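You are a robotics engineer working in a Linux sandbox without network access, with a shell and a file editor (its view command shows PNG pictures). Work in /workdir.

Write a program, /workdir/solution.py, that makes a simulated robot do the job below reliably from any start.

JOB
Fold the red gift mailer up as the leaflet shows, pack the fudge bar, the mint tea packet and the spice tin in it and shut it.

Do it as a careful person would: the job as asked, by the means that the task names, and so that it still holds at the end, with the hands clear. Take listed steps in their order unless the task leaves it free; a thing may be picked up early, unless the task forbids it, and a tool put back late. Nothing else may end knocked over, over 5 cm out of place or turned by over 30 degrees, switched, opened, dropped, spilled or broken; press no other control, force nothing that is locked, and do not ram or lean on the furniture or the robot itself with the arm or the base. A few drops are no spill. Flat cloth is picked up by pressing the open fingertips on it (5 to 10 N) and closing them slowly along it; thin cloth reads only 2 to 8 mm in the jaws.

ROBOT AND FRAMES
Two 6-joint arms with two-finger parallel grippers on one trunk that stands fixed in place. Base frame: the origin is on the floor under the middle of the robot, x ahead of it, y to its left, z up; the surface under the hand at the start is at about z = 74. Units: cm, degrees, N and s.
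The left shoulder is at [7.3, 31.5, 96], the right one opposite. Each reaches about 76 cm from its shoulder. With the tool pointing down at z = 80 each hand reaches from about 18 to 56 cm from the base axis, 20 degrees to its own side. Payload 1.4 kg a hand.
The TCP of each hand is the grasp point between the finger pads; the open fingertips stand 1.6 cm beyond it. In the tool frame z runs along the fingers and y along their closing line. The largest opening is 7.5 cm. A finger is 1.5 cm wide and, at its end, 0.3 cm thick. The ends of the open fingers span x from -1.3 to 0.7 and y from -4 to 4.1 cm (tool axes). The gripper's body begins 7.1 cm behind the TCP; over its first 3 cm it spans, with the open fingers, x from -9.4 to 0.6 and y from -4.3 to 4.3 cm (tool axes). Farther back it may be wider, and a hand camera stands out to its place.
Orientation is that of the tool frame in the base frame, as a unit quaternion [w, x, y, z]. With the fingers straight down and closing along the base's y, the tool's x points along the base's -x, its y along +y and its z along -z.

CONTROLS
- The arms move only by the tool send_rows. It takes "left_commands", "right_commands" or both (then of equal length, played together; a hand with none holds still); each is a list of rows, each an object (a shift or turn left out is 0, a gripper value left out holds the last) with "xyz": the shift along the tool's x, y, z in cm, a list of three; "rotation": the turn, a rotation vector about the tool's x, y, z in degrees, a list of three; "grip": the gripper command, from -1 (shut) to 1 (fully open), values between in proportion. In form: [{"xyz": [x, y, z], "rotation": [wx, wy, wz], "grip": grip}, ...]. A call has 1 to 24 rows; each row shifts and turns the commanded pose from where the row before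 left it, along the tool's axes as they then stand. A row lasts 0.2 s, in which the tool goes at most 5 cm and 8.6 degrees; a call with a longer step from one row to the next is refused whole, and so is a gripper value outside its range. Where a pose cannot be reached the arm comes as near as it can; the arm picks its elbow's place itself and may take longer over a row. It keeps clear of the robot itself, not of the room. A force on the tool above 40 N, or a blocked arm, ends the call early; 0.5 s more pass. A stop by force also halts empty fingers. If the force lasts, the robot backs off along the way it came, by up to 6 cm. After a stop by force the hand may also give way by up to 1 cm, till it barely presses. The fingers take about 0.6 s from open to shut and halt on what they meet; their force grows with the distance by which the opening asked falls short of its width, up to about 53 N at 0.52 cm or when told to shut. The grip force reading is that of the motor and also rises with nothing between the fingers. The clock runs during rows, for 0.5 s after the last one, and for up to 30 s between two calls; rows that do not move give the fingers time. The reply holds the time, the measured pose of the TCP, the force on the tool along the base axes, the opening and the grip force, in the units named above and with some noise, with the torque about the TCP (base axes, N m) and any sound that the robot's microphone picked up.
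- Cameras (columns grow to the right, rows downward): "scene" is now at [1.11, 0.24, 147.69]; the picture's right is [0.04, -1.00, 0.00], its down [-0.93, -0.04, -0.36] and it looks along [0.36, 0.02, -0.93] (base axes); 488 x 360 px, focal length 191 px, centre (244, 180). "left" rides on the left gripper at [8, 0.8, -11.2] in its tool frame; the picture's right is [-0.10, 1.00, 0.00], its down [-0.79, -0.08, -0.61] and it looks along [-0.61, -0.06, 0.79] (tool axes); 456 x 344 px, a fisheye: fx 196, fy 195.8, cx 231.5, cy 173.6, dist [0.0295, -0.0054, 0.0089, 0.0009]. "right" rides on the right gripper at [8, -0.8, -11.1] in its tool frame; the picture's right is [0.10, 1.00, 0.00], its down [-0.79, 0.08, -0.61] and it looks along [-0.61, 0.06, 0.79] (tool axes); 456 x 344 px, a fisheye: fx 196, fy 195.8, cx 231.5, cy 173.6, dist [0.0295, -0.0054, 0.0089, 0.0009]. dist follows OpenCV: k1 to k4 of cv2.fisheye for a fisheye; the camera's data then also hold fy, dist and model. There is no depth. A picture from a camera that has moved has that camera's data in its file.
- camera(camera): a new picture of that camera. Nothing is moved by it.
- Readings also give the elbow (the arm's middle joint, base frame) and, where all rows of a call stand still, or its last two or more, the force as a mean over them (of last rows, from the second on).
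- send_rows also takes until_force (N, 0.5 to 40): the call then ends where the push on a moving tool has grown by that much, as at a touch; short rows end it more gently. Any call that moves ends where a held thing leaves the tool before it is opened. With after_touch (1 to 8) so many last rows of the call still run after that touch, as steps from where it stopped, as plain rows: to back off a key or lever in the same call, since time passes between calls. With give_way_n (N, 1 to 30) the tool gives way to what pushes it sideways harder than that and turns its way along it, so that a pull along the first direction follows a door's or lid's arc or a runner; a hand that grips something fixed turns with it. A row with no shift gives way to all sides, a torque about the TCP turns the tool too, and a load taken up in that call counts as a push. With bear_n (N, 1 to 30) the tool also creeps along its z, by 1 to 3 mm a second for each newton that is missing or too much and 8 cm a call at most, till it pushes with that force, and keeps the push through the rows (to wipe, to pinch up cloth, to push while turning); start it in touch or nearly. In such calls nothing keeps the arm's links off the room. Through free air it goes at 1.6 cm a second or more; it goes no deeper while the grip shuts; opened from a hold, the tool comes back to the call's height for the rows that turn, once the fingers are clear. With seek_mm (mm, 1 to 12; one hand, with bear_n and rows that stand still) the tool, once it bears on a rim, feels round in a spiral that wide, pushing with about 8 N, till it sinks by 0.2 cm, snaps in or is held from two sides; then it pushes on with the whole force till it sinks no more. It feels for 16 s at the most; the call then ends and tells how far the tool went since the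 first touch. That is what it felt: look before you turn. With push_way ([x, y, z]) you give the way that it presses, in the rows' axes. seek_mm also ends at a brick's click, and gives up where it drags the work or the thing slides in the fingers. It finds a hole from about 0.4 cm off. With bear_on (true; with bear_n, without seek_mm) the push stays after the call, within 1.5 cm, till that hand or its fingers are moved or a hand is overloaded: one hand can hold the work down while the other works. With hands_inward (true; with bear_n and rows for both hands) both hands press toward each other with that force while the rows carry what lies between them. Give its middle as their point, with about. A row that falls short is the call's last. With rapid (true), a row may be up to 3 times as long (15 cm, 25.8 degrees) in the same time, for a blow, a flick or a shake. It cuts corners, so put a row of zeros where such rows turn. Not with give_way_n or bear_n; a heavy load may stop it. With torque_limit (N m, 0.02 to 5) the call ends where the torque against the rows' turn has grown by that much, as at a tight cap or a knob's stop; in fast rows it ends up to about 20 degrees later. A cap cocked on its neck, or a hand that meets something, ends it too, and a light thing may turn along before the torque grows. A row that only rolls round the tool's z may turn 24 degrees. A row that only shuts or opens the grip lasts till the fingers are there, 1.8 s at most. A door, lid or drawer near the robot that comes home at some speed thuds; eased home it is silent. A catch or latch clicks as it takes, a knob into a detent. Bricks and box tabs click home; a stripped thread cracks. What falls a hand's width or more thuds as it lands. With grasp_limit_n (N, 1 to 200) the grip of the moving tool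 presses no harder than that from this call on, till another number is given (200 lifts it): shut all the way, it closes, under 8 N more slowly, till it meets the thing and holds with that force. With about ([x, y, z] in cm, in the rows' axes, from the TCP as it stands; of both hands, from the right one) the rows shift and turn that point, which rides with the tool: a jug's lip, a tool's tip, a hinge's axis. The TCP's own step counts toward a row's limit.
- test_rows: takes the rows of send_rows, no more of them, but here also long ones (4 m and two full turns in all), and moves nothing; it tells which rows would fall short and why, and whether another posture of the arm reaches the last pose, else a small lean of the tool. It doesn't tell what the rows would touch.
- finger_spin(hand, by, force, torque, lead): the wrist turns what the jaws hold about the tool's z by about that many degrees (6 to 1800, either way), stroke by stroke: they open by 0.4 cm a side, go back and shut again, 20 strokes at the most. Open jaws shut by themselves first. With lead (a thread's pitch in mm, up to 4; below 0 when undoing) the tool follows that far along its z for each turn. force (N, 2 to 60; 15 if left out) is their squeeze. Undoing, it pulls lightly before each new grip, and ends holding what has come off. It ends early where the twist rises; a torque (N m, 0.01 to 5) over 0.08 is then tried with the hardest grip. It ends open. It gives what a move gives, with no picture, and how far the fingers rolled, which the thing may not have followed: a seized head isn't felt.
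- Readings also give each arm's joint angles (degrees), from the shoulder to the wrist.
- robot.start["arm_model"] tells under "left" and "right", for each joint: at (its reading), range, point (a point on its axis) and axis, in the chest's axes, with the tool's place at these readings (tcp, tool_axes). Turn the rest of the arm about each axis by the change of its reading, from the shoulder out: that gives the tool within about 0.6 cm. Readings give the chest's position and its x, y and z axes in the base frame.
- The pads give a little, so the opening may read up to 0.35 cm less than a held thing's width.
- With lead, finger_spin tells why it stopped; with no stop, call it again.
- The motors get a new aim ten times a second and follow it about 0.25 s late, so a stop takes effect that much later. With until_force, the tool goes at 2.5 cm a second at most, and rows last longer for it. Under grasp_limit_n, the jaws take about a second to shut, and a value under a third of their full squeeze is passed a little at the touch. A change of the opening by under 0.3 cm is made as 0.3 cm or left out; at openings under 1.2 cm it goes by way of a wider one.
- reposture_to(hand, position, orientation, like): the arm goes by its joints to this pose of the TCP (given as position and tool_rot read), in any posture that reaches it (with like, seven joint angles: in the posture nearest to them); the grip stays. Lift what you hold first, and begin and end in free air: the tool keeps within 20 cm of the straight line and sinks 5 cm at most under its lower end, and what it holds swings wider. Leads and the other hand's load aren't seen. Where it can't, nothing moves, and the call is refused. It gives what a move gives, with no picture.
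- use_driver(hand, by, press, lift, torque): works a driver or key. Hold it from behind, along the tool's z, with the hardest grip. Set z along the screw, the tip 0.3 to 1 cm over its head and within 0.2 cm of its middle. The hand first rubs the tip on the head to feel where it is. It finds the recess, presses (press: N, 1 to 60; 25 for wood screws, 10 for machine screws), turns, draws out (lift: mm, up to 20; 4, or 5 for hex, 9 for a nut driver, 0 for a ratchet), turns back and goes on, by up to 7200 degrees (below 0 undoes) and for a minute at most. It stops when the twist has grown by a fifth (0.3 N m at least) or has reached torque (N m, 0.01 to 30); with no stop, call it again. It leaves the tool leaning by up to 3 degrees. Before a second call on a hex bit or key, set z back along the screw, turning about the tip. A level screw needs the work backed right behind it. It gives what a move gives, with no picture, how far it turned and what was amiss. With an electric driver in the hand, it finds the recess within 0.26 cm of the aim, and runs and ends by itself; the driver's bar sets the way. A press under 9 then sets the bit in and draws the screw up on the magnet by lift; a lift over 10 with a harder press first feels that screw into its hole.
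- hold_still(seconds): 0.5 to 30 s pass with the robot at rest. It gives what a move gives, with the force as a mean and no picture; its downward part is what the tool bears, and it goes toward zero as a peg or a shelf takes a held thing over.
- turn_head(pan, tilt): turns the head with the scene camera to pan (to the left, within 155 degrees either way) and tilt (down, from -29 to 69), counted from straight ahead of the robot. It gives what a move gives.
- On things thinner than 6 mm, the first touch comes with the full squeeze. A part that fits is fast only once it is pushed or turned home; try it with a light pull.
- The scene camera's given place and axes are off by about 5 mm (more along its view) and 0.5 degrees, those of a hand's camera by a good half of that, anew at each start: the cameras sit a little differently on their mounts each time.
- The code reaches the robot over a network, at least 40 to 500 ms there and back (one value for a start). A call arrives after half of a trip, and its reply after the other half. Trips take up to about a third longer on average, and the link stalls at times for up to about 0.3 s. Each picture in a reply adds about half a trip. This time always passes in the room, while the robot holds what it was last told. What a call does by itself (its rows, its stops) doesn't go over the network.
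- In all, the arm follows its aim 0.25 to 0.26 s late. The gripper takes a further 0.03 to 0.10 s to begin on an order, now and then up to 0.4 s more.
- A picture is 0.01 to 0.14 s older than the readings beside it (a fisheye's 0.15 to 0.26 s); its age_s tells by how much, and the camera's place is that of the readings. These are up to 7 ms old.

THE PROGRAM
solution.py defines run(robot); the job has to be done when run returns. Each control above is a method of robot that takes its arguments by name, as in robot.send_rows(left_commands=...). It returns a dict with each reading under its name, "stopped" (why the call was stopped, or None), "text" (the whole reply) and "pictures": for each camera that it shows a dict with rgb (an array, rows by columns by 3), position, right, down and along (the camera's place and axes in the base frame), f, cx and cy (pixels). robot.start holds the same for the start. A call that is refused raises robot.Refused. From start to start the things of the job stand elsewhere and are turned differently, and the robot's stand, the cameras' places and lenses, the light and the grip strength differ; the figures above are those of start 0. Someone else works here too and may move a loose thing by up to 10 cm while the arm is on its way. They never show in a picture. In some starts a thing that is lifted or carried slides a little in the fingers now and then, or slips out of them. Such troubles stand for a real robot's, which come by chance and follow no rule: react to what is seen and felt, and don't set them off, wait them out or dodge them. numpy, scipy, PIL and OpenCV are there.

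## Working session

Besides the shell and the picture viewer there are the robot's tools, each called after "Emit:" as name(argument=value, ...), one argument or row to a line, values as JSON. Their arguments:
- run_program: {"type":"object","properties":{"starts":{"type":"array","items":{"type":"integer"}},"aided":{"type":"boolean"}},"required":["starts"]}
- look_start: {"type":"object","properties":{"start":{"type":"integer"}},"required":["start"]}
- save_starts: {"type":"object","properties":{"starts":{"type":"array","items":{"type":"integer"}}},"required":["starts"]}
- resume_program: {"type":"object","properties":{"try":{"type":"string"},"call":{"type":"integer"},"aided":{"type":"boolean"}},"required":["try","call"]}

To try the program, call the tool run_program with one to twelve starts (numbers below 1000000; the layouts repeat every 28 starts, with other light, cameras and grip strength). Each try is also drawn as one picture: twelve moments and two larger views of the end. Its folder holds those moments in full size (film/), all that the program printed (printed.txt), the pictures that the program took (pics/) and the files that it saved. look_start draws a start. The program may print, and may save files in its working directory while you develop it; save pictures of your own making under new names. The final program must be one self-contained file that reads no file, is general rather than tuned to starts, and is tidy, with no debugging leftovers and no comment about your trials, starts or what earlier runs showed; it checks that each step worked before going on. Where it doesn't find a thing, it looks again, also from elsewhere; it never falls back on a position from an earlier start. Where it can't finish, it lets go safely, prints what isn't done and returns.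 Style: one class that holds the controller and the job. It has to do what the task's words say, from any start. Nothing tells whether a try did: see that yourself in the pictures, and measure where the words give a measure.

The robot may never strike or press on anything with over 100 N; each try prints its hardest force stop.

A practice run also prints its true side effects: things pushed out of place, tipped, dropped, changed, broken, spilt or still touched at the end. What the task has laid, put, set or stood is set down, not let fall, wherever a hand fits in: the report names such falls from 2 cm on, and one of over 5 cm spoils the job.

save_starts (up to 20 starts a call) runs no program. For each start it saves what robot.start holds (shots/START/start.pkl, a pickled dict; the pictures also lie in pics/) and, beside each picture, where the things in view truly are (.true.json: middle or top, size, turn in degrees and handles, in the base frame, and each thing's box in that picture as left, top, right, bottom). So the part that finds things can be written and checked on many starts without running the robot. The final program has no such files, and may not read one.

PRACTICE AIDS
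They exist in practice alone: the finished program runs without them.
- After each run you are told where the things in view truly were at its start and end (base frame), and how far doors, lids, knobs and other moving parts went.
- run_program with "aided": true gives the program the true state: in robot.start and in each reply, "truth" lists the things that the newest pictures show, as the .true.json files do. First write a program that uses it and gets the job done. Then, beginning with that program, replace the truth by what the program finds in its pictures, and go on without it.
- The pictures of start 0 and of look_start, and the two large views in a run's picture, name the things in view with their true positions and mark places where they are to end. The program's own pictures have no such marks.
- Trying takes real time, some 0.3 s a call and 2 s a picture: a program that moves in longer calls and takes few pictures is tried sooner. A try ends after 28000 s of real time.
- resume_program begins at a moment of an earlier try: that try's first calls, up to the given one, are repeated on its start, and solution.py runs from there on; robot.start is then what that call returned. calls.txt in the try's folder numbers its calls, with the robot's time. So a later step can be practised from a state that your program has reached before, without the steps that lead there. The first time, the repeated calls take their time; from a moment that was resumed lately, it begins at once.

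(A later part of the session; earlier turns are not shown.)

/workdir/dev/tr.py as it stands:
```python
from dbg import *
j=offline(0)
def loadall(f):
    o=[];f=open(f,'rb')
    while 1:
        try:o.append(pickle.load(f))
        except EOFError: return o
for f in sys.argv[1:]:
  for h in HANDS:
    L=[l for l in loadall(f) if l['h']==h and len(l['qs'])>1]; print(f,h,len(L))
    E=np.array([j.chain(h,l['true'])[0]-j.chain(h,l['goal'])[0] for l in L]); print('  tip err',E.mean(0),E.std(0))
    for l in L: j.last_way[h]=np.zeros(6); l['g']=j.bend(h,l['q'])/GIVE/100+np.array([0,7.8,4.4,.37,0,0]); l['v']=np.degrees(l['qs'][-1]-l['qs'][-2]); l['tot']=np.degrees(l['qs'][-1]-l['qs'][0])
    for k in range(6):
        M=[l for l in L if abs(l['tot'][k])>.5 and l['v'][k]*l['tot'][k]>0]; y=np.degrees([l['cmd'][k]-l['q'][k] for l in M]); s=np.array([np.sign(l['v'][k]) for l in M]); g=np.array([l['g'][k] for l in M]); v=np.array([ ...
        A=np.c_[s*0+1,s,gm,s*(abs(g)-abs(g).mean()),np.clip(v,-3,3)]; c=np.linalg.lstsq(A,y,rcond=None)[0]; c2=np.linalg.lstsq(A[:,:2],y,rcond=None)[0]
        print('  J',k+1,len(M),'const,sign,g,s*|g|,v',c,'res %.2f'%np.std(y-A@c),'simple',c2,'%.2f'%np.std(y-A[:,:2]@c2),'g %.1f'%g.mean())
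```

Emit:
run_program(
  starts=[18,7,23],
  aided=true,
)

```text
start 18: the program ran to its end; ended at 270 s after 143 calls; force stops 0; side effects: none; picture: runs/017_start18/film.png
truly, at the start (base frame, cm): red gift mailer middle [42.0, 1.5, 74.1], turned -97.0 degrees; fudge bar middle [62.2, 35.2, 74.9], turned -135.0 degrees; red gift mailer inside top [42.4, 1.4, 74.3], turned -97.0 degrees; mint tea packet middle [60.9, 22.5, 74.9], turned -63.0 degrees; spice tin middle [42.2, -44.5, 74.9], turned 39.0 degrees; red gift mailer right front ear middle [31.6, -8.9, 74.1], turned to -0.0 degrees (shut 90.0, open 0.0); red gift mailer right outer wall middle [40.5, -11.4, 74.1], turned to -0.0 degrees (shut 90.0, open 0.0); red gift mailer right wall top middle [40.1, -15.4, 74.1], turned to 0.0 degrees (shut 90.0, open 0.0); red gift mailer front wall middle [32.8, 2.6, 74.1], turned to -0.0 degrees (shut 90.0, open 0.0); red gift mailer right inner wall middle [39.6, -19.3, 74.1], turned to 0.0 degrees (shut 90.0, open 0.0); red gift mailer right back ear middle [49.8, -11.0, 74.1], turned to 0.0 degrees (shut 90.0, open 0.0); red gift mailer back wall middle [51.3, 0.4, 74.1], turned to -0.0 degrees (shut 90.0, open 0.0); red gift mailer left front ear middle [34.3, 14.0, 74.1], turned to -0.0 degrees (shut 90.0, open 0.0); red gift mailer left outer wall middle [43.5, 14.4, 74.1], turned to -0.0 degrees (shut 90.0, open 0.0); red gift mailer right lid wing middle [59.0, -11.5, 74.1], turned to 0.0 degrees (shut 90.0, open 0.0); red gift mailer left back ear middle [52.5, 11.9, 74.1], turned to 0.0 degrees (shut 90.0, open 0.0)
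truly, at the end (base frame, cm): red gift mailer middle [42.0, 1.5, 74.1], turned -97.0 degrees; fudge bar middle [62.2, 35.2, 74.9], turned -135.0 degrees; red gift mailer inside top [42.4, 1.4, 74.3], turned -97.0 degrees; mint tea packet middle [60.9, 22.5, 74.9], turned -63.0 degrees; spice tin middle [42.2, -44.5, 74.9], turned 39.0 degrees; red gift mailer right inner wall middle [39.6, -19.3, 74.1], turned to 0.0 degrees (shut 90.0, open 0.0); red gift mailer left inner wall middle [44.5, 22.3, 74.1], turned to 0.0 degrees (shut 90.0, open 0.0); red gift mailer left wall top middle [44.0, 18.4, 74.1], turned to 0.0 degrees (shut 90.0, open 0.0); red gift mailer right wall top middle [40.1, -15.4, 74.1], turned to 0.0 degrees (shut 90.0, open 0.0); red gift mailer left front ear middle [34.3, 14.0, 74.1], turned to -0.0 degrees (shut 90.0, open 0.0); red gift mailer left outer wall middle [43.5, 14.4, 74.1], turned to -0.0 degrees (shut 90.0, open 0.0); red gift mailer right outer wall middle [40.5, -11.4, 74.1], turned to -0.0 degrees (shut 90.0, open 0.0); red gift mailer right front ear middle [31.6, -8.9, 74.1], turned to -0.0 degrees (shut 90.0, open 0.0); red gift mailer right back ear middle [49.8, -11.0, 74.1], turned to 0.0 degrees (shut 90.0, open 0.0); red gift mailer left back ear middle [52.5, 11.9, 74.1], turned to 0.0 degrees (shut 90.0, open 0.0)
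truly, parts that move: red gift mailer right front ear turns from 90 (shut) to 0 (open) degrees: -0 at the start, -0 to -0 on the way, -0 at the end; red gift mailer right outer wall turns from 90 (shut) to 0 (open) degrees: -0 at the start, -0 to -0 on the way, -0 at the end; red gift mailer right wall top turns from 90 (shut) to 0 (open) degrees: 0 at the start, 0 to 0 on the way, 0 at the end; red gift mailer front wall turns from 90 (shut) to 0 (open) degrees: -0 at the start, -0 to -0 on the way, -0 at the end; red gift mailer right inner wall turns from 90 (shut) to 0 (open) degrees: 0 at the start, 0 to 0 on the way, 0 at the end; red gift mailer right back ear turns from 90 (shut) to 0 (open) degrees: 0 at the start, 0 to 0 on the way, 0 at the end; red gift mailer back wall turns from 90 (shut) to 0 (open) degrees: -0 at the start, -0 to -0 on the way, -0 at the end; red gift mailer left front ear turns from 90 (shut) to 0 (open) degrees: -0 at the start, -0 to -0 on the way, -0 at the end

start 7: the program ran to its end; ended at 240 s after 143 calls; force stops 0; side effects: none; picture: runs/017_start7/film.png
truly, at the start (base frame, cm): red gift mailer middle [37.2, 5.1, 74.1], turned 50.0 degrees; fudge bar middle [31.4, 36.1, 74.9], turned 80.0 degrees; red gift mailer inside top [36.9, 5.3, 74.3], turned 50.0 degrees; mint tea packet middle [58.8, 31.1, 74.9], turned 135.0 degrees; spice tin middle [50.6, -18.1, 74.9], turned 26.0 degrees; red gift mailer left wall top middle [26.2, -7.9, 74.1], turned to 0.0 degrees (shut 90.0, open 0.0); red gift mailer left outer wall middle [28.8, -4.9, 74.1], turned to -0.0 degrees (shut 90.0, open 0.0); red gift mailer left inner wall middle [23.7, -10.9, 74.1], turned to 0.0 degrees (shut 90.0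, open 0.0); red gift mailer left back ear middle [22.8, 2.2, 74.1], turned to 0.0 degrees (shut 90.0, open 0.0); red gift mailer left front ear middle [36.8, -9.6, 74.1], turned to -0.0 degrees (shut 90.0, open 0.0); red gift mailer right lid wing middle [30.2, 25.3, 74.1], turned to 0.0 degrees (shut 90.0, open 0.0); red gift mailer right back ear middle [37.6, 19.8, 74.1], turned to 0.0 degrees (shut 90.0, open 0.0); red gift mailer lid middle [23.1, 17.0, 74.1], turned to -0.0 degrees (shut 90.0, open 0.0); red gift mailer back wall middle [30.1, 11.1, 74.1], turned to -0.0 degrees (shut 90.0, open 0.0); red gift mailer left lid wing middle [16.1, 8.6, 74.1], turned to 0.0 degrees (shut 90.0, open 0.0); red gift mailer tuck flap middle [16.4, 22.6, 74.1], turned to -0.0 degrees (shut 90.0, open 0.0)
truly, at the end (base frame, cm): red gift mailer middle [37.2, 5.1, 74.1], turned 50.0 degrees; fudge bar middle [31.4, 36.1, 74.9], turned 80.0 degrees; red gift mailer inside top [36.9, 5.3, 74.3], turned 50.0 degrees; mint tea packet middle [58.8, 31.1, 74.9], turned 135.0 degrees; spice tin middle [50.6, -18.1, 74.9], turned 26.0 degrees; red gift mailer right lid wing middle [30.2, 25.3, 74.1], turned to 0.0 degrees (shut 90.0, open 0.0); red gift mailer tuck flap middle [16.4, 22.6, 74.1], turned to -0.0 degrees (shut 90.0, open 0.0); red gift mailer right back ear middle [37.6, 19.8, 74.1], turned to 0.0 degrees (shut 90.0, open 0.0); red gift mailer lid middle [23.1, 17.0, 74.1], turned to -0.0 degrees (shut 90.0, open 0.0); red gift mailer right inner wall middle [50.7, 21.0, 74.1], turned to 0.0 degrees (shut 90.0, open 0.0); red gift mailer right wall top middle [48.1, 18.1, 74.1], turned to 0.0 degrees (shut 90.0, open 0.0); red gift mailer back wall middle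 [30.1, 11.1, 74.1], turned to -0.0 degrees (shut 90.0, open 0.0); red gift mailer left inner wall middle [23.7, -10.9, 74.1], turned to 0.0 degrees (shut 90.0, open 0.0); red gift mailer right outer wall middle [45.6, 15.0, 74.1], turned to -0.0 degrees (shut 90.0, open 0.0); red gift mailer left front ear middle [36.8, -9.6, 74.1], turned to -0.0 degrees (shut 90.0, open 0.0); red gift mailer left wall top middle [26.2, -7.9, 74.1], turned to 0.0 degrees (shut 90.0, open 0.0)
truly, parts that move: red gift mailer left wall top turns from 90 (shut) to 0 (open) degrees: 0 at the start, 0 to 0 on the way, 0 at the end; red gift mailer left outer wall turns from 90 (shut) to 0 (open) degrees: -0 at the start, -0 to -0 on the way, -0 at the end; red gift mailer left inner wall turns from 90 (shut) to 0 (open) degrees: 0 at the start, 0 to 0 on the way, 0 at the end; red gift mailer left back ear turns from 90 (shut) to 0 (open) degrees: 0 at the start, 0 to 0 on the way, 0 at the end; red gift mailer left front ear turns from 90 (shut) to 0 (open) degrees: -0 at the start, -0 to -0 on the way, -0 at the end; red gift mailer right lid wing turns from 90 (shut) to 0 (open) degrees: 0 at the start, 0 to 0 on the way, 0 at the end; red gift mailer right back ear turns from 90 (shut) to 0 (open) degrees: 0 at the start, 0 to 0 on the way, 0 at the end; red gift mailer lid turns from 90 (shut) to 0 (open) degrees: -0 at the start, -0 to -0 on the way, -0 at the end

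start 23: the program ran to its end; ended at 236 s after 143 calls; force stops 0; side effects: none; picture: runs/017_start23/film.png
truly, at the start (base frame, cm): red gift mailer middle [52.8, 2.1, 74.1], turned 102.0 degrees; fudge bar middle [33.1, 22.7, 74.9], turned 168.0 degrees; red gift mailer inside top [52.4, 2.1, 74.3], turned 102.0 degrees; mint tea packet middle [44.4, 34.3, 74.9], turned 10.0 degrees; spice tin middle [40.4, -31.1, 74.9], turned 176.0 degrees; red gift mailer tuck flap middle [26.1, -3.4, 74.1], turned to -0.0 degrees (shut 90.0, open 0.0); red gift mailer right lid wing middle [32.5, 9.1, 74.1], turned to 0.0 degrees (shut 90.0, open 0.0); red gift mailer left lid wing middle [37.0, -12.3, 74.1], turned to 0.0 degrees (shut 90.0, open 0.0); red gift mailer lid middle [34.7, -1.6, 74.1], turned to -0.0 degrees (shut 90.0, open 0.0); red gift mailer right back ear middle [41.4, 11.5, 74.1], turned to 0.0 degrees (shut 90.0, open 0.0); red gift mailer right inner wall middle [48.5, 22.6, 74.1], turned to 0.0 degrees (shut 90.0, open 0.0); red gift mailer left back ear middle [46.2, -11.0, 74.1], turned to 0.0 degrees (shut 90.0, open 0.0); red gift mailer back wall middle [43.6, 0.2, 74.1], turned to -0.0 degrees (shut 90.0, open 0.0); red gift mailer right wall top middle [49.3, 18.8, 74.1], turned to 0.0 degrees (shut 90.0, open 0.0); red gift mailer right outer wall middle [50.1, 14.9, 74.1], turned to -0.0 degrees (shut 90.0, open 0.0); red gift mailer left outer wall middle [55.4, -10.6, 74.1], turned to -0.0 degrees (shut 90.0, open 0.0)
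truly, at the end (base frame, cm): red gift mailer middle [52.8, 2.1, 74.1], turned 102.0 degrees; fudge bar middle [33.1, 22.3, 74.9], turned 169.0 degrees; red gift mailer inside top [52.4, 2.1, 74.3], turned 102.0 degrees; mint tea packet middle [44.4, 34.3, 74.9], turned 10.0 degrees; spice tin middle [40.4, -31.1, 74.9], turned 176.0 degrees; red gift mailer right inner wall middle [48.5, 22.6, 74.1], turned to 0.0 degrees (shut 90.0, open 0.0); red gift mailer left lid wing middle [37.0, -12.3, 74.1], turned to 0.0 degrees (shut 90.0, open 0.0); red gift mailer right wall top middle [49.3, 18.8, 74.1], turned to 0.0 degrees (shut 90.0, open 0.0); red gift mailer right back ear middle [41.4, 11.5, 74.1], turned to 0.0 degrees (shut 90.0, open 0.0); red gift mailer right lid wing middle [32.5, 9.1, 74.1], turned to 0.0 degrees (shut 90.0, open 0.0); red gift mailer left back ear middle [46.2, -11.0, 74.1], turned to 0.0 degrees (shut 90.0, open 0.0); red gift mailer right outer wall middle [50.1, 14.9, 74.1], turned to -0.0 degrees (shut 90.0, open 0.0); red gift mailer left inner wall middle [57.1, -18.3, 74.1], turned to 0.0 degrees (shut 90.0, open 0.0); red gift mailer left wall top middle [56.2, -14.5, 74.1], turned to 0.0 degrees (shut 90.0, open 0.0); red gift mailer tuck flap middle [26.1, -3.4, 74.1], turned to -0.0 degrees (shut 90.0, open 0.0)
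truly, parts that move: red gift mailer tuck flap turns from 90 (shut) to 0 (open) degrees: -0 at the start, -0 to -0 on the way, -0 at the end; red gift mailer right lid wing turns from 90 (shut) to 0 (open) degrees: 0 at the start, 0 to 0 on the way, 0 at the end; red gift mailer left lid wing turns from 90 (shut) to 0 (open) degrees: 0 at the start, 0 to 0 on the way, 0 at the end; red gift mailer lid turns from 90 (shut) to 0 (open) degrees: -0 at the start, -0 to -0 on the way, -0 at the end; red gift mailer right back ear turns from 90 (shut) to 0 (open) degrees: 0 at the start, 0 to 0 on the way, 0 at the end; red gift mailer right inner wall turns from 90 (shut) to 0 (open) degrees: 0 at the start, 0 to 0 on the way, 0 at the end; red gift mailer left back ear turns from 90 (shut) to 0 (open) degrees: 0 at the start, 0 to 0 on the way, 0 at the end; red gift mailer back wall turns from 90 (shut) to 0 (open) degrees: -0 at the start, -0 to -0 on the way, -0 at the end
```

```bash
cd /workdir; python3 dev/tr.py runs/017*/track.pkl
```

```text
runs/017_start18/track.pkl left 60
  tip err [ 0.01  0.   -0.03] [0.25 0.17 0.24]
  J 1 39 const,sign,g,s*|g|,v [ 0.02  0.36  0.    0.   -0.05] res 0.21 simple [0.01 0.29] 0.22 g 0.0
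  J 2 58 const,sign,g,s*|g|,v [-0.13  1.08 -0.03  0.11  0.02] res 0.32 simple [-0.07  1.09] 0.39 g 7.5
  J 3 57 const,sign,g,s*|g|,v [-0.25  0.74 -0.2   0.33 -0.  ] res 0.33 simple [-0.27  0.75] 0.37 g 4.3
  J 4 60 const,sign,g,s*|g|,v [0.12 0.62 0.01 0.31 0.28] res 0.34 simple [0.15 1.07] 0.44 g 0.2
  J 5 25 const,sign,g,s*|g|,v [ 0.03  0.83 -0.42  0.84  0.25] res 0.27 simple [0.05 1.22] 0.41 g 0.1
  J 6 39 const,sign,g,s*|g|,v [-0.01  0.37 -1.72  0.1   0.4 ] res 0.31 simple [0.07 1.01] 0.54 g -0.0
runs/017_start18/track.pkl right 63
  tip err [-0.03  0.04  0.12] [0.23 0.18 0.21]
  J 1 42 const,sign,g,s*|g|,v [-0.07  0.29  0.    0.   -0.09] res 0.15 simple [-0.07  0.17] 0.17 g 0.0
  J 2 58 const,sign,g,s*|g|,v [-0.07  1.36 -0.    0.11 -0.04] res 0.30 simple [0.01 1.3 ] 0.36 g 9.0
  J 3 58 const,sign,g,s*|g|,v [-0.11  0.7  -0.15 -0.25  0.1 ] res 0.40 simple [-0.09  0.88] 0.42 g 4.6
  J 4 57 const,sign,g,s*|g|,v [-0.19  0.74 -0.26  0.05  0.25] res 0.34 simple [-0.19  1.13] 0.43 g 0.3
  J 5 28 const,sign,g,s*|g|,v [0.   0.61 0.4  0.7  0.31] res 0.18 simple [-0.04  0.94] 0.36 g 0.1
  J 6 44 const,sign,g,s*|g|,v [-0.06  0.45 -1.57  0.37  0.29] res 0.25 simple [-0.02  0.88] 0.42 g -0.0
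runs/017_start23/track.pkl left 60
  tip err [ 0.02 -0.02 -0.05] [0.26 0.16 0.29]
  J 1 39 const,sign,g,s*|g|,v [ 0.01  0.44  0.    0.   -0.09] res 0.19 simple [-0.    0.33] 0.21 g 0.0
  J 2 58 const,sign,g,s*|g|,v [-0.19  1.15 -0.04  0.13 -0.02] res 0.29 simple [-0.12  1.08] 0.40 g 7.5
  J 3 57 const,sign,g,s*|g|,v [-0.31  0.85  0.03  0.09 -0.02] res 0.32 simple [-0.31  0.82] 0.32 g 4.3
  J 4 60 const,sign,g,s*|g|,v [0.24 0.65 0.4  0.42 0.26] res 0.43 simple [0.27 1.09] 0.50 g 0.2
  J 5 25 const,sign,g,s*|g|,v [-0.03  0.73  0.63  0.65  0.31] res 0.22 simple [0.02 1.15] 0.40 g 0.1
  J 6 40 const,sign,g,s*|g|,v [-0.1   0.54 -1.38  0.43  0.29] res 0.40 simple [-0.05  1.02] 0.51 g -0.0
runs/017_start23/track.pkl right 63
  tip err [-0.02  0.08  0.1 ] [0.21 0.14 0.17]
  J 1 42 const,sign,g,s*|g|,v [-0.09  0.32  0.    0.   -0.07] res 0.17 simple [-0.09  0.23] 0.18 g 0.0
  J 2 58 const,sign,g,s*|g|,v [-0.02  1.37 -0.04  0.07 -0.03] res 0.20 simple [0.04 1.3 ] 0.24 g 9.0
  J 3 58 const,sign,g,s*|g|,v [-0.2   0.6   0.17 -0.09  0.09] res 0.30 simple [-0.19  0.73] 0.32 g 4.6
  J 4 57 const,sign,g,s*|g|,v [ 0.04  0.55 -0.1   0.7   0.27] res 0.27 simple [0.02 0.97] 0.39 g 0.3
  J 5 28 const,sign,g,s*|g|,v [-0.01  0.54  0.36 -0.14  0.29] res 0.19 simple [-0.04  0.84] 0.34 g 0.1
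  J 6 44 const,sign,g,s*|g|,v [-0.08  0.59 -1.28  0.81  0.26] res 0.24 simple [-0.05  0.96] 0.38 g -0.0
runs/017_start7/track.pkl left 60
  tip err [ 0.05 -0.   -0.06] [0.26 0.13 0.21]
  J 1 39 const,sign,g,s*|g|,v [-0.02  0.39  0.    0.   -0.05] res 0.13 simple [-0.02  0.32] 0.15 g 0.0
  J 2 58 const,sign,g,s*|g|,v [-0.27  1.2  -0.01  0.13 -0.06] res 0.17 simple [-0.2   1.09] 0.33 g 7.5
  J 3 57 const,sign,g,s*|g|,v [-0.17  0.89 -0.17  0.18 -0.08] res 0.22 simple [-0.16  0.78] 0.24 g 4.3
  J 4 60 const,sign,g,s*|g|,v [ 0.12  0.72 -0.08  0.75  0.27] res 0.27 simple [0.16 1.15] 0.40 g 0.2
  J 5 25 const,sign,g,s*|g|,v [-0.02  0.78  0.45  0.96  0.3 ] res 0.25 simple [0.01 1.2 ] 0.42 g 0.1
  J 6 40 const,sign,g,s*|g|,v [-0.03  0.5  -2.92  0.03  0.32] res 0.31 simple [0.03 1.05] 0.48 g -0.0
runs/017_start7/track.pkl right 63
  tip err [-0.05  0.02  0.09] [0.2  0.15 0.18]
  J 1 42 const,sign,g,s*|g|,v [-0.02  0.44  0.    0.   -0.1 ] res 0.12 simple [-0.02  0.3 ] 0.16 g 0.0
  J 2 58 const,sign,g,s*|g|,v [ 0.03  1.32  0.01  0.09 -0.02] res 0.21 simple [0.09 1.29] 0.27 g 9.0
  J 3 58 const,sign,g,s*|g|,v [-0.33  0.83 -0.06  0.09  0.  ] res 0.27 simple [-0.33  0.85] 0.27 g 4.6
  J 4 57 const,sign,g,s*|g|,v [0.02 0.6  0.16 0.74 0.29] res 0.26 simple [0.   1.03] 0.39 g 0.3
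  J 5 28 const,sign,g,s*|g|,v [0.04 0.61 0.07 0.22 0.34] res 0.19 simple [-0.    0.97] 0.39 g 0.1
  J 6 44 const,sign,g,s*|g|,v [-0.07  0.44 -1.63 -0.3   0.32] res 0.25 simple [-0.03  0.9 ] 0.44 g -0.0
```

```bash
cd /workdir; ls; wc -l src/* dev/dbg.py; cat src/00_head.py
```

```text
dev
geo.py
last.sh
pics
res.sh
runs
shots
solution.py
src
start0
v
  139 src/00_head.py
  158 src/10_arm.py
  299 src/20_see.py
   73 src/30_start.py
   75 dev/dbg.py
  744 total
"""Folds the red gift mailer, packs the three treats in it and shuts it.

Lengths are in cm, forces in N and angles in degrees (joints in radians). The mailer's frame has its
origin under the middle of the base, x to the right and y toward the lid. Moves are written for the
right hand and mirrored for the left one.
"""
import cv2
import numpy as np
from scipy.ndimage import gaussian_filter1d, map_coordinates
from scipy.spatial.transform import Rotation

HANDS = ('left', 'right')
SIDE = {'left': -1, 'right': 1}
OTHER = {'left': 'right', 'right': 'left'}
TABLE = 74.0
CARD = 0.3
UP = np.array([0., 0., 1.])

# The six moving joints: servo stiffness (N cm / rad), friction band, sag, backlash and give under load.
JOINTS = [0, 1, 3, 4, 5, 6]
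STIFFNESS = np.array([8000, 8000, 8000, 1050, 1050, 1050.])
FRICTION = np.radians([0.27, 1.3, 0.72, 0.75, 0.85, 0.75])
SAG = np.radians([0, -0.05, -0.35, 0.15, 0, 0])
BACKLASH = np.radians([0.16, 0.06, 0.03, 0.04, 0.08, 0.05])
GIVE = np.radians([0.05, 0.04, 0.08, 0.5, 0.5, 0.5]) / 100
TIP = np.array([-0.05, 0, 1.6])

# Panels: name -> (parent, a point of the crease, its axis, outline on the flat blank).
def _mirrored(points):
    return [(-x, y) for x, y in reversed(points)]


def _whole(half):
    return half + _mirrored(half)


PANELS = {
    'base': (None, None, None, _whole([(9.33, -5.65), (9.33, 5.65)])),
    'front': ('base', (0, -5.65), (-1, 0), _whole([(.4, -12.03), (.87, -12.45), (1, -12.95), (9, -12.95), (9, -5.65)])),
    'back': ('base', (0, 5.65), (1, 0), _whole([(9, 5.65), (9, 12.95)])),
    'lid': ('back', (0, 12.95), (1, 0), _whole([(8.19, 12.95), (8.19, 23.91)])),
    'flap': ('lid', (0, 23.91), (1, 0), _whole([(7.48, 23.91), (7.48, 28.4), (7.27, 29.3), (6.8, 29.95), (6.15, 30.42),
                                               (5.3, 30.58)])),
}
_EAR = [(9, 5.85), (13.7, 5.85), (14.05, 6.2), (14.05, 11.08), (11.6, 12.52), (9, 12.7)]
for _hand, _s in SIDE.items():
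    for _name, _parent, _x, _outline in (
            ('front ear', 'front', 9, [(x, -y) for x, y in reversed(_EAR)]),
            ('back ear', 'back', 9, _EAR),
            ('wing', 'lid', 8.19, [(8.19, 13.15), (10, 13.63), (11.75, 14.88), (13.3, 16.55), (14.34, 17.95),
                                   (14.34, 21.18), (8.19, 23.38)]),
            ('outer', 'base', 9.33, [(9.33, -5.76), (16.63, -5.76), (16.63, 5.76), (9.33, 5.76)]),
            ('top', _hand + ' outer', 16.63, [(16.63, -5.35), (17.31, -5.33), (17.31, 5.33), (16.63, 5.35)]),
            ('inner', _hand + ' top', 17.31, [(17.31, -5.33), (24.2, -5.05), (24.2, 5.05), (17.31, 5.33)])):
        PANELS[f'{_hand} {_name}'] = (_parent, (_s * _x, 0), (0, -_s), _outline if _s > 0 else _mirrored(_outline))
NAMES = list(PANELS)

# Edges of an open finger that its own camera sees against the table (tool frame, the finger at +y).
FINGER_EDGES = [[(0.7, 4.01, 1.2), (0.7, 4.4, -1.0)], [(0.7, 4.76, -2.0), (0.7, 5.89, -4.7)],
                [(-0.2, 3.75, 1.56), (-0.7, 3.75, 1.31)], [(-1.37, 3.75, 0.6), (-3.17, 3.75, -2.2)]]

# Layout of the estimate: mailer pose, crease angles, and the errors of the arms and the cameras.
POSE = slice(0, 6)
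CREASE = {name: 5 + i for i, name in enumerate(NAMES) if i}
OFFSET = {'left': slice(22, 28), 'right': slice(28, 34)}
MOUNT = {'left': slice(34, 40), 'right': slice(40, 46), 'scene': slice(46, 52)}
LENS = {'left': 52, 'right': 53, 'scene': 54}
SIZE = 55


class Trouble(Exception):
    """A step can't go on as planned."""


def unit(v):
    v = np.asarray(v, float)
    return v / (np.linalg.norm(v, axis=-1, keepdims=True) + 1e-12)


def cross(a, b):
    return np.stack([a[..., 1] * b[..., 2] - a[..., 2] * b[..., 1], a[..., 2] * b[..., 0] - a[..., 0] * b[..., 2],
                     a[..., 0] * b[..., 1] - a[..., 1] * b[..., 0]], -1)


def turn(v):
    """Rotation matrix of a rotation vector in radians."""
    return cv2.Rodrigues(np.asarray(v, float))[0]


def turn_of(matrix):
    return Rotation.from_matrix(matrix).as_rotvec()


def about(axis, degrees):
    return turn(np.radians(degrees) * np.asarray(axis, float))


def heading(degrees):
    return np.array([np.cos(np.radians(degrees)), np.sin(np.radians(degrees)), 0.])


def aim(camera, out=0., back=0.):
    """Fingers down with the camera toward an azimuth, then the wrist leaned toward +x (out) and +y (back)."""
    x = heading(camera)
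    return about((-1, 0, 0), back) @ about((0, 1, 0), out) @ np.column_stack([x, cross(-UP, x), -UP])


def sample(image, pixels):
    return map_coordinates(image, [pixels[..., 1], pixels[..., 0]], order=1, mode='nearest')


class MailerJob:
    def __init__(self, robot):
        self.robot = robot
        self.reading = robot.start
        chest = np.array(robot.start['chest position'], float)
        self.arms = {}
        for hand in HANDS:
            model = robot.start['arm_model'][hand]
            self.arms[hand] = dict(
                at=np.radians(model['at'])[JOINTS], limits=np.radians(model['range'])[JOINTS],
                points=np.array(model['point'])[JOINTS] + chest, axes=unit(np.array(model['axis'])[JOINTS]),
                tcp=np.array(model['tcp']) + chest, tool=Rotation.from_matrix(np.array(model['tool_axes']).T).as_matrix())
        self.x = np.zeros(SIZE)
        spread = np.zeros(SIZE)
        spread[:22] = 1e-3
        for hand in HANDS:
            spread[OFFSET[hand]] = np.radians([.6, .5, .5, 2, 2, 2])
            spread[MOUNT[hand]] = [.3] * 3 + [.007] * 3
        spread[MOUNT['scene']] = [.6] * 3 + [.01] * 3
        spread[list(LENS.values())] = .005
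        self.cov = np.diag(spread ** 2)
        self.drift = {hand: np.zeros(6) for hand in HANDS}
        self.last_way = {hand: np.zeros(6) for hand in HANDS}
        self.commanded, self.goal, self.force = {}, {}, {}
        for hand in HANDS:
            self.settle(hand)
        self.build_model()
```

```bash
cd /workdir; cat src/10_arm.py
```

```text
    # ---------------------------------------------------------------- arms

    def chain(self, hand, q):
        """Tool position and axes, and the joints' points and axes, at joint angles q."""
        arm = self.arms[hand]
        rot, shift, points, axes = np.eye(3), np.zeros(3), np.empty((6, 3)), np.empty((6, 3))
        for i in range(6):
            points[i], axes[i] = rot @ arm['points'][i] + shift, rot @ arm['axes'][i]
            rot = rot @ turn(arm['axes'][i] * (q[i] - arm['at'][i]))
            shift = points[i] - rot @ arm['points'][i]
        return rot @ arm['tcp'] + shift, rot @ arm['tool'], points, axes

    def solve(self, hand, position, rot, q):
        """Joint angles near q for a tool pose, and how far they miss it."""
        limits = self.arms[hand]['limits']
        for _ in range(40):
            p, r, points, axes = self.chain(hand, q)
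            miss = np.r_[position - p, 20 * turn_of(rot @ r.T)]
            if np.abs(miss).max() < 3e-3:
                break
            jac = np.hstack([cross(axes, p - points), 20 * axes])
            step = np.linalg.solve(jac @ jac.T + .5 * np.eye(6), jac @ miss)
            q = np.clip(q + step * min(1, .4 / np.abs(step).max()), limits[:, 0] + .01, limits[:, 1] - .01)
        return q, np.abs(miss).max()

    def read_pose(self, hand):
        w, x, y, z = self.reading[hand + '_tool_rot']
        return np.array(self.reading[hand + '_position'], float), Rotation.from_quat([x, y, z, w]).as_matrix()

    def read_joints(self, hand):
        return self.solve(hand, *self.read_pose(hand), np.radians(self.reading[hand + '_joint angles'])[JOINTS])[0]

    def bend(self, hand, q):
        """What backlash and the arm's own weight add to the joint angles that the motors read."""
        p, rot, points, axes = self.chain(hand, q)
        masses = [(points[1:3].mean(0), 14, 1), (points[2:4].mean(0), 10, 2), (points[3:5].mean(0), 4, 3),
                  (p + rot @ [-3, 0, -12], 10, 5)]
        torque = sum((np.arange(6) <= last) * cross(axes, at - points)[:, 2] * -weight for at, weight, last in masses)
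        return GIVE * (torque - [0, 780, 440, 37, 0, 0]) - BACKLASH * self.last_way[hand]

    def joint_error(self, hand, q):
        return self.x[OFFSET[hand]] + self.drift[hand] + self.bend(hand, q)

    def joints(self, hand):
        q = self.read_joints(hand)
        return q + self.joint_error(hand, q)

    def point(self, hand, offset=TIP):
        """Where a point of the tool truly is."""
        p, rot = self.chain(hand, self.joints(hand))[:2]
        return p + rot @ offset

    def settle(self, hand):
        """Takes the place where the hand is as the start of its next move."""
        self.commanded[hand] = self.read_pose(hand)
        self.goal[hand] = self.joints(hand)
        self.force[hand] = np.zeros(3)

    def route(self, hand, stops, offset=TIP, pace=2.5, grip=None):
        """Rows (joints, grip, force, offset) that lead a tool point straight through stops in the base frame.

        A stop may give: at (the point's place), rot, grip, push (force on the surroundings), pace (cm a row), rows.
        """
        q, force, rows = self.goal[hand], self.force[hand], []
        p, rot = self.chain(hand, q)[:2]
        p = p + rot @ offset
        for stop in stops:
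            p1, rot1 = np.asarray(stop.get('at', p), float), stop.get('rot', rot)
            force1, swing = np.asarray(stop.get('push', (0, 0, 0)), float), turn_of(rot.T @ rot1)
            length = max(np.linalg.norm(p1 - p) / stop.get('pace', pace), np.degrees(np.linalg.norm(swing)) / 5)
            count = max(stop.get('rows', 1), int(np.ceil(length + np.linalg.norm(force1 - force) / 5 - .05)))
            for t in np.arange(1, count + 1) / count:
                r = rot @ turn(swing * t)
                q, miss = self.solve(hand, p + (p1 - p) * t - r @ offset, r, q)
                if miss > .5:
                    raise Trouble(f'the {hand} hand cannot reach {np.round(p1).tolist()}')
                rows.append((q, stop.get('grip', grip), force + (force1 - force) * t, offset))
            p, rot, force = p1, rot1, force1
        return rows

    def play(self, routes, **options):
        """Runs routes of one or both hands, making up for the joints' errors, friction and softness."""
        poses = {}
        for hand, rows in routes.items():
            limits, poses[hand], last = self.arms[hand]['limits'], [], self.commanded[hand]
            for q, grip, force, offset in rows:
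                self.last_way[hand] = np.clip(self.last_way[hand] + (q - self.goal[hand]) / np.radians(.15), -1, 1)
                self.goal[hand], self.force[hand] = q, force
                p, rot, points, axes = self.chain(hand, q)
                torque = cross(axes, p + rot @ offset - points) @ force
                q = q - self.joint_error(hand, q) + SAG + FRICTION * self.last_way[hand] + torque * (1 / STIFFNESS + GIVE)
                p, rot = self.chain(hand, np.clip(q, limits[:, 0] + .01, limits[:, 1] - .01))[:2]
                swing = turn_of(last[1].T @ rot)
                count = int(max(np.linalg.norm(p - last[0]) / 4.9, np.degrees(np.linalg.norm(swing)) / 8.4)) + 1
                poses[hand] += [(last[0] + (p - last[0]) * t, last[1] @ turn(swing * t), grip)
                                for t in np.arange(1, count + 1) / count]
                last = p, rot
        self.send(poses, **options)

    def send(self, poses, **options):
        total = max(len(rows) for rows in poses.values())
        for first in range(0, total, 24):
            commands = {}
            for hand, rows in poses.items():
                commands[hand + '_commands'] = []
                for i in range(first, min(total, first + 24)):
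                    p, rot, grip = rows[min(i, len(rows) - 1)]
                    p0, rot0 = self.commanded[hand]
                    row = {'xyz': (rot0.T @ (p - p0)).tolist(), 'rotation': np.degrees(turn_of(rot0.T @ rot)).tolist()}
                    if grip is not None:
                        row['grip'] = float(grip)
                    commands[hand + '_commands'].append(row)
                    self.commanded[hand] = p, rot
            self.reading = self.robot.send_rows(**commands, **options)
            short = [key for key in self.reading if 'out of reach' in key]
            if self.reading['stopped'] or short:
                for hand in poses:
                    self.settle(hand)
                raise Trouble(self.reading['stopped'] or f'{short[0]}: {self.reading[short[0]]}')

    def move(self, hand, *stops, offset=TIP, pace=2.5, grip=None, **options):
        self.play({hand: self.route(hand, stops, offset, pace, grip)}, **options)

    def set_grip(self, hand, grip, **options):
        self.send({hand: [self.commanded[hand] + (grip,)]}, **options)

    def posture(self, hand, at, rot, offset=TIP):
        """Joint angles for a tool pose with the elbow up, or None."""
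        p = np.asarray(at, float) - rot @ offset
        wrist = p + rot @ [-4.4, 0, -17] - self.arms[hand]['points'][0]
        for roll in (0, 1.3, -1.3):
            q, miss = self.solve(hand, p, rot, np.array([np.arctan2(wrist[1], wrist[0]), .5, 1.4, .9, 1.57, roll]))
            if miss < .05 and q[2] > .55:
                return q
        return None

    def swing(self, hand, goals, grip=None):
        """Rows that take the arm by its joints through postures, in free air."""
        q, rows = self.goal[hand], []
        for goal in goals:
            poses = [self.chain(hand, q + (goal - q) * t)[:2] for t in np.linspace(0, 1, 6)]
            length = max(max(np.linalg.norm(b[0] - a[0]) / 3.8, np.degrees(np.linalg.norm(turn_of(a[1].T @ b[1]))) / 7)
                         for a, b in zip(poses, poses[1:]))
            count = int(5 * length) + 1
            rows += [(q + (goal - q) * t, grip, np.zeros(3), TIP) for t in np.arange(1, count + 1) / count]
            q = goal
        return rows

    def hand_hulls(self, width):
        """Corner points of the convex parts of a hand in its tool frame."""
        w = width / 2
        finger = np.array([(.8, 0, 1.6), (-.9, 0, 1.6), (.8, .35, 1.6), (-.9, .35, 1.6), (1, .9, -1.3), (-3.4, .9, -1.3),
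                           (1.2, 2.4, -5), (1.2, 2.4, -7.2), (1.2, 0, -7.2), (-9.4, 0, -7.2), (-9.4, 2.4, -7.2)]) + [0, w, 0]
        blocks = [((-9.4, 1.2), (-4.3, 4.3), (-10.1, -6.4)), ((-7.6, -1.2), (-3.2, 3.2), (-22, -10)),
                  ((-1.2, 10.3), (-2.4, 2.4), (-15, -10.5))]
        return [finger, finger * [1, -1, 1]] + [np.array([(x, y, z) for x in xs for y in ys for z in zs], float)
                                                for xs, ys, zs in blocks]
```

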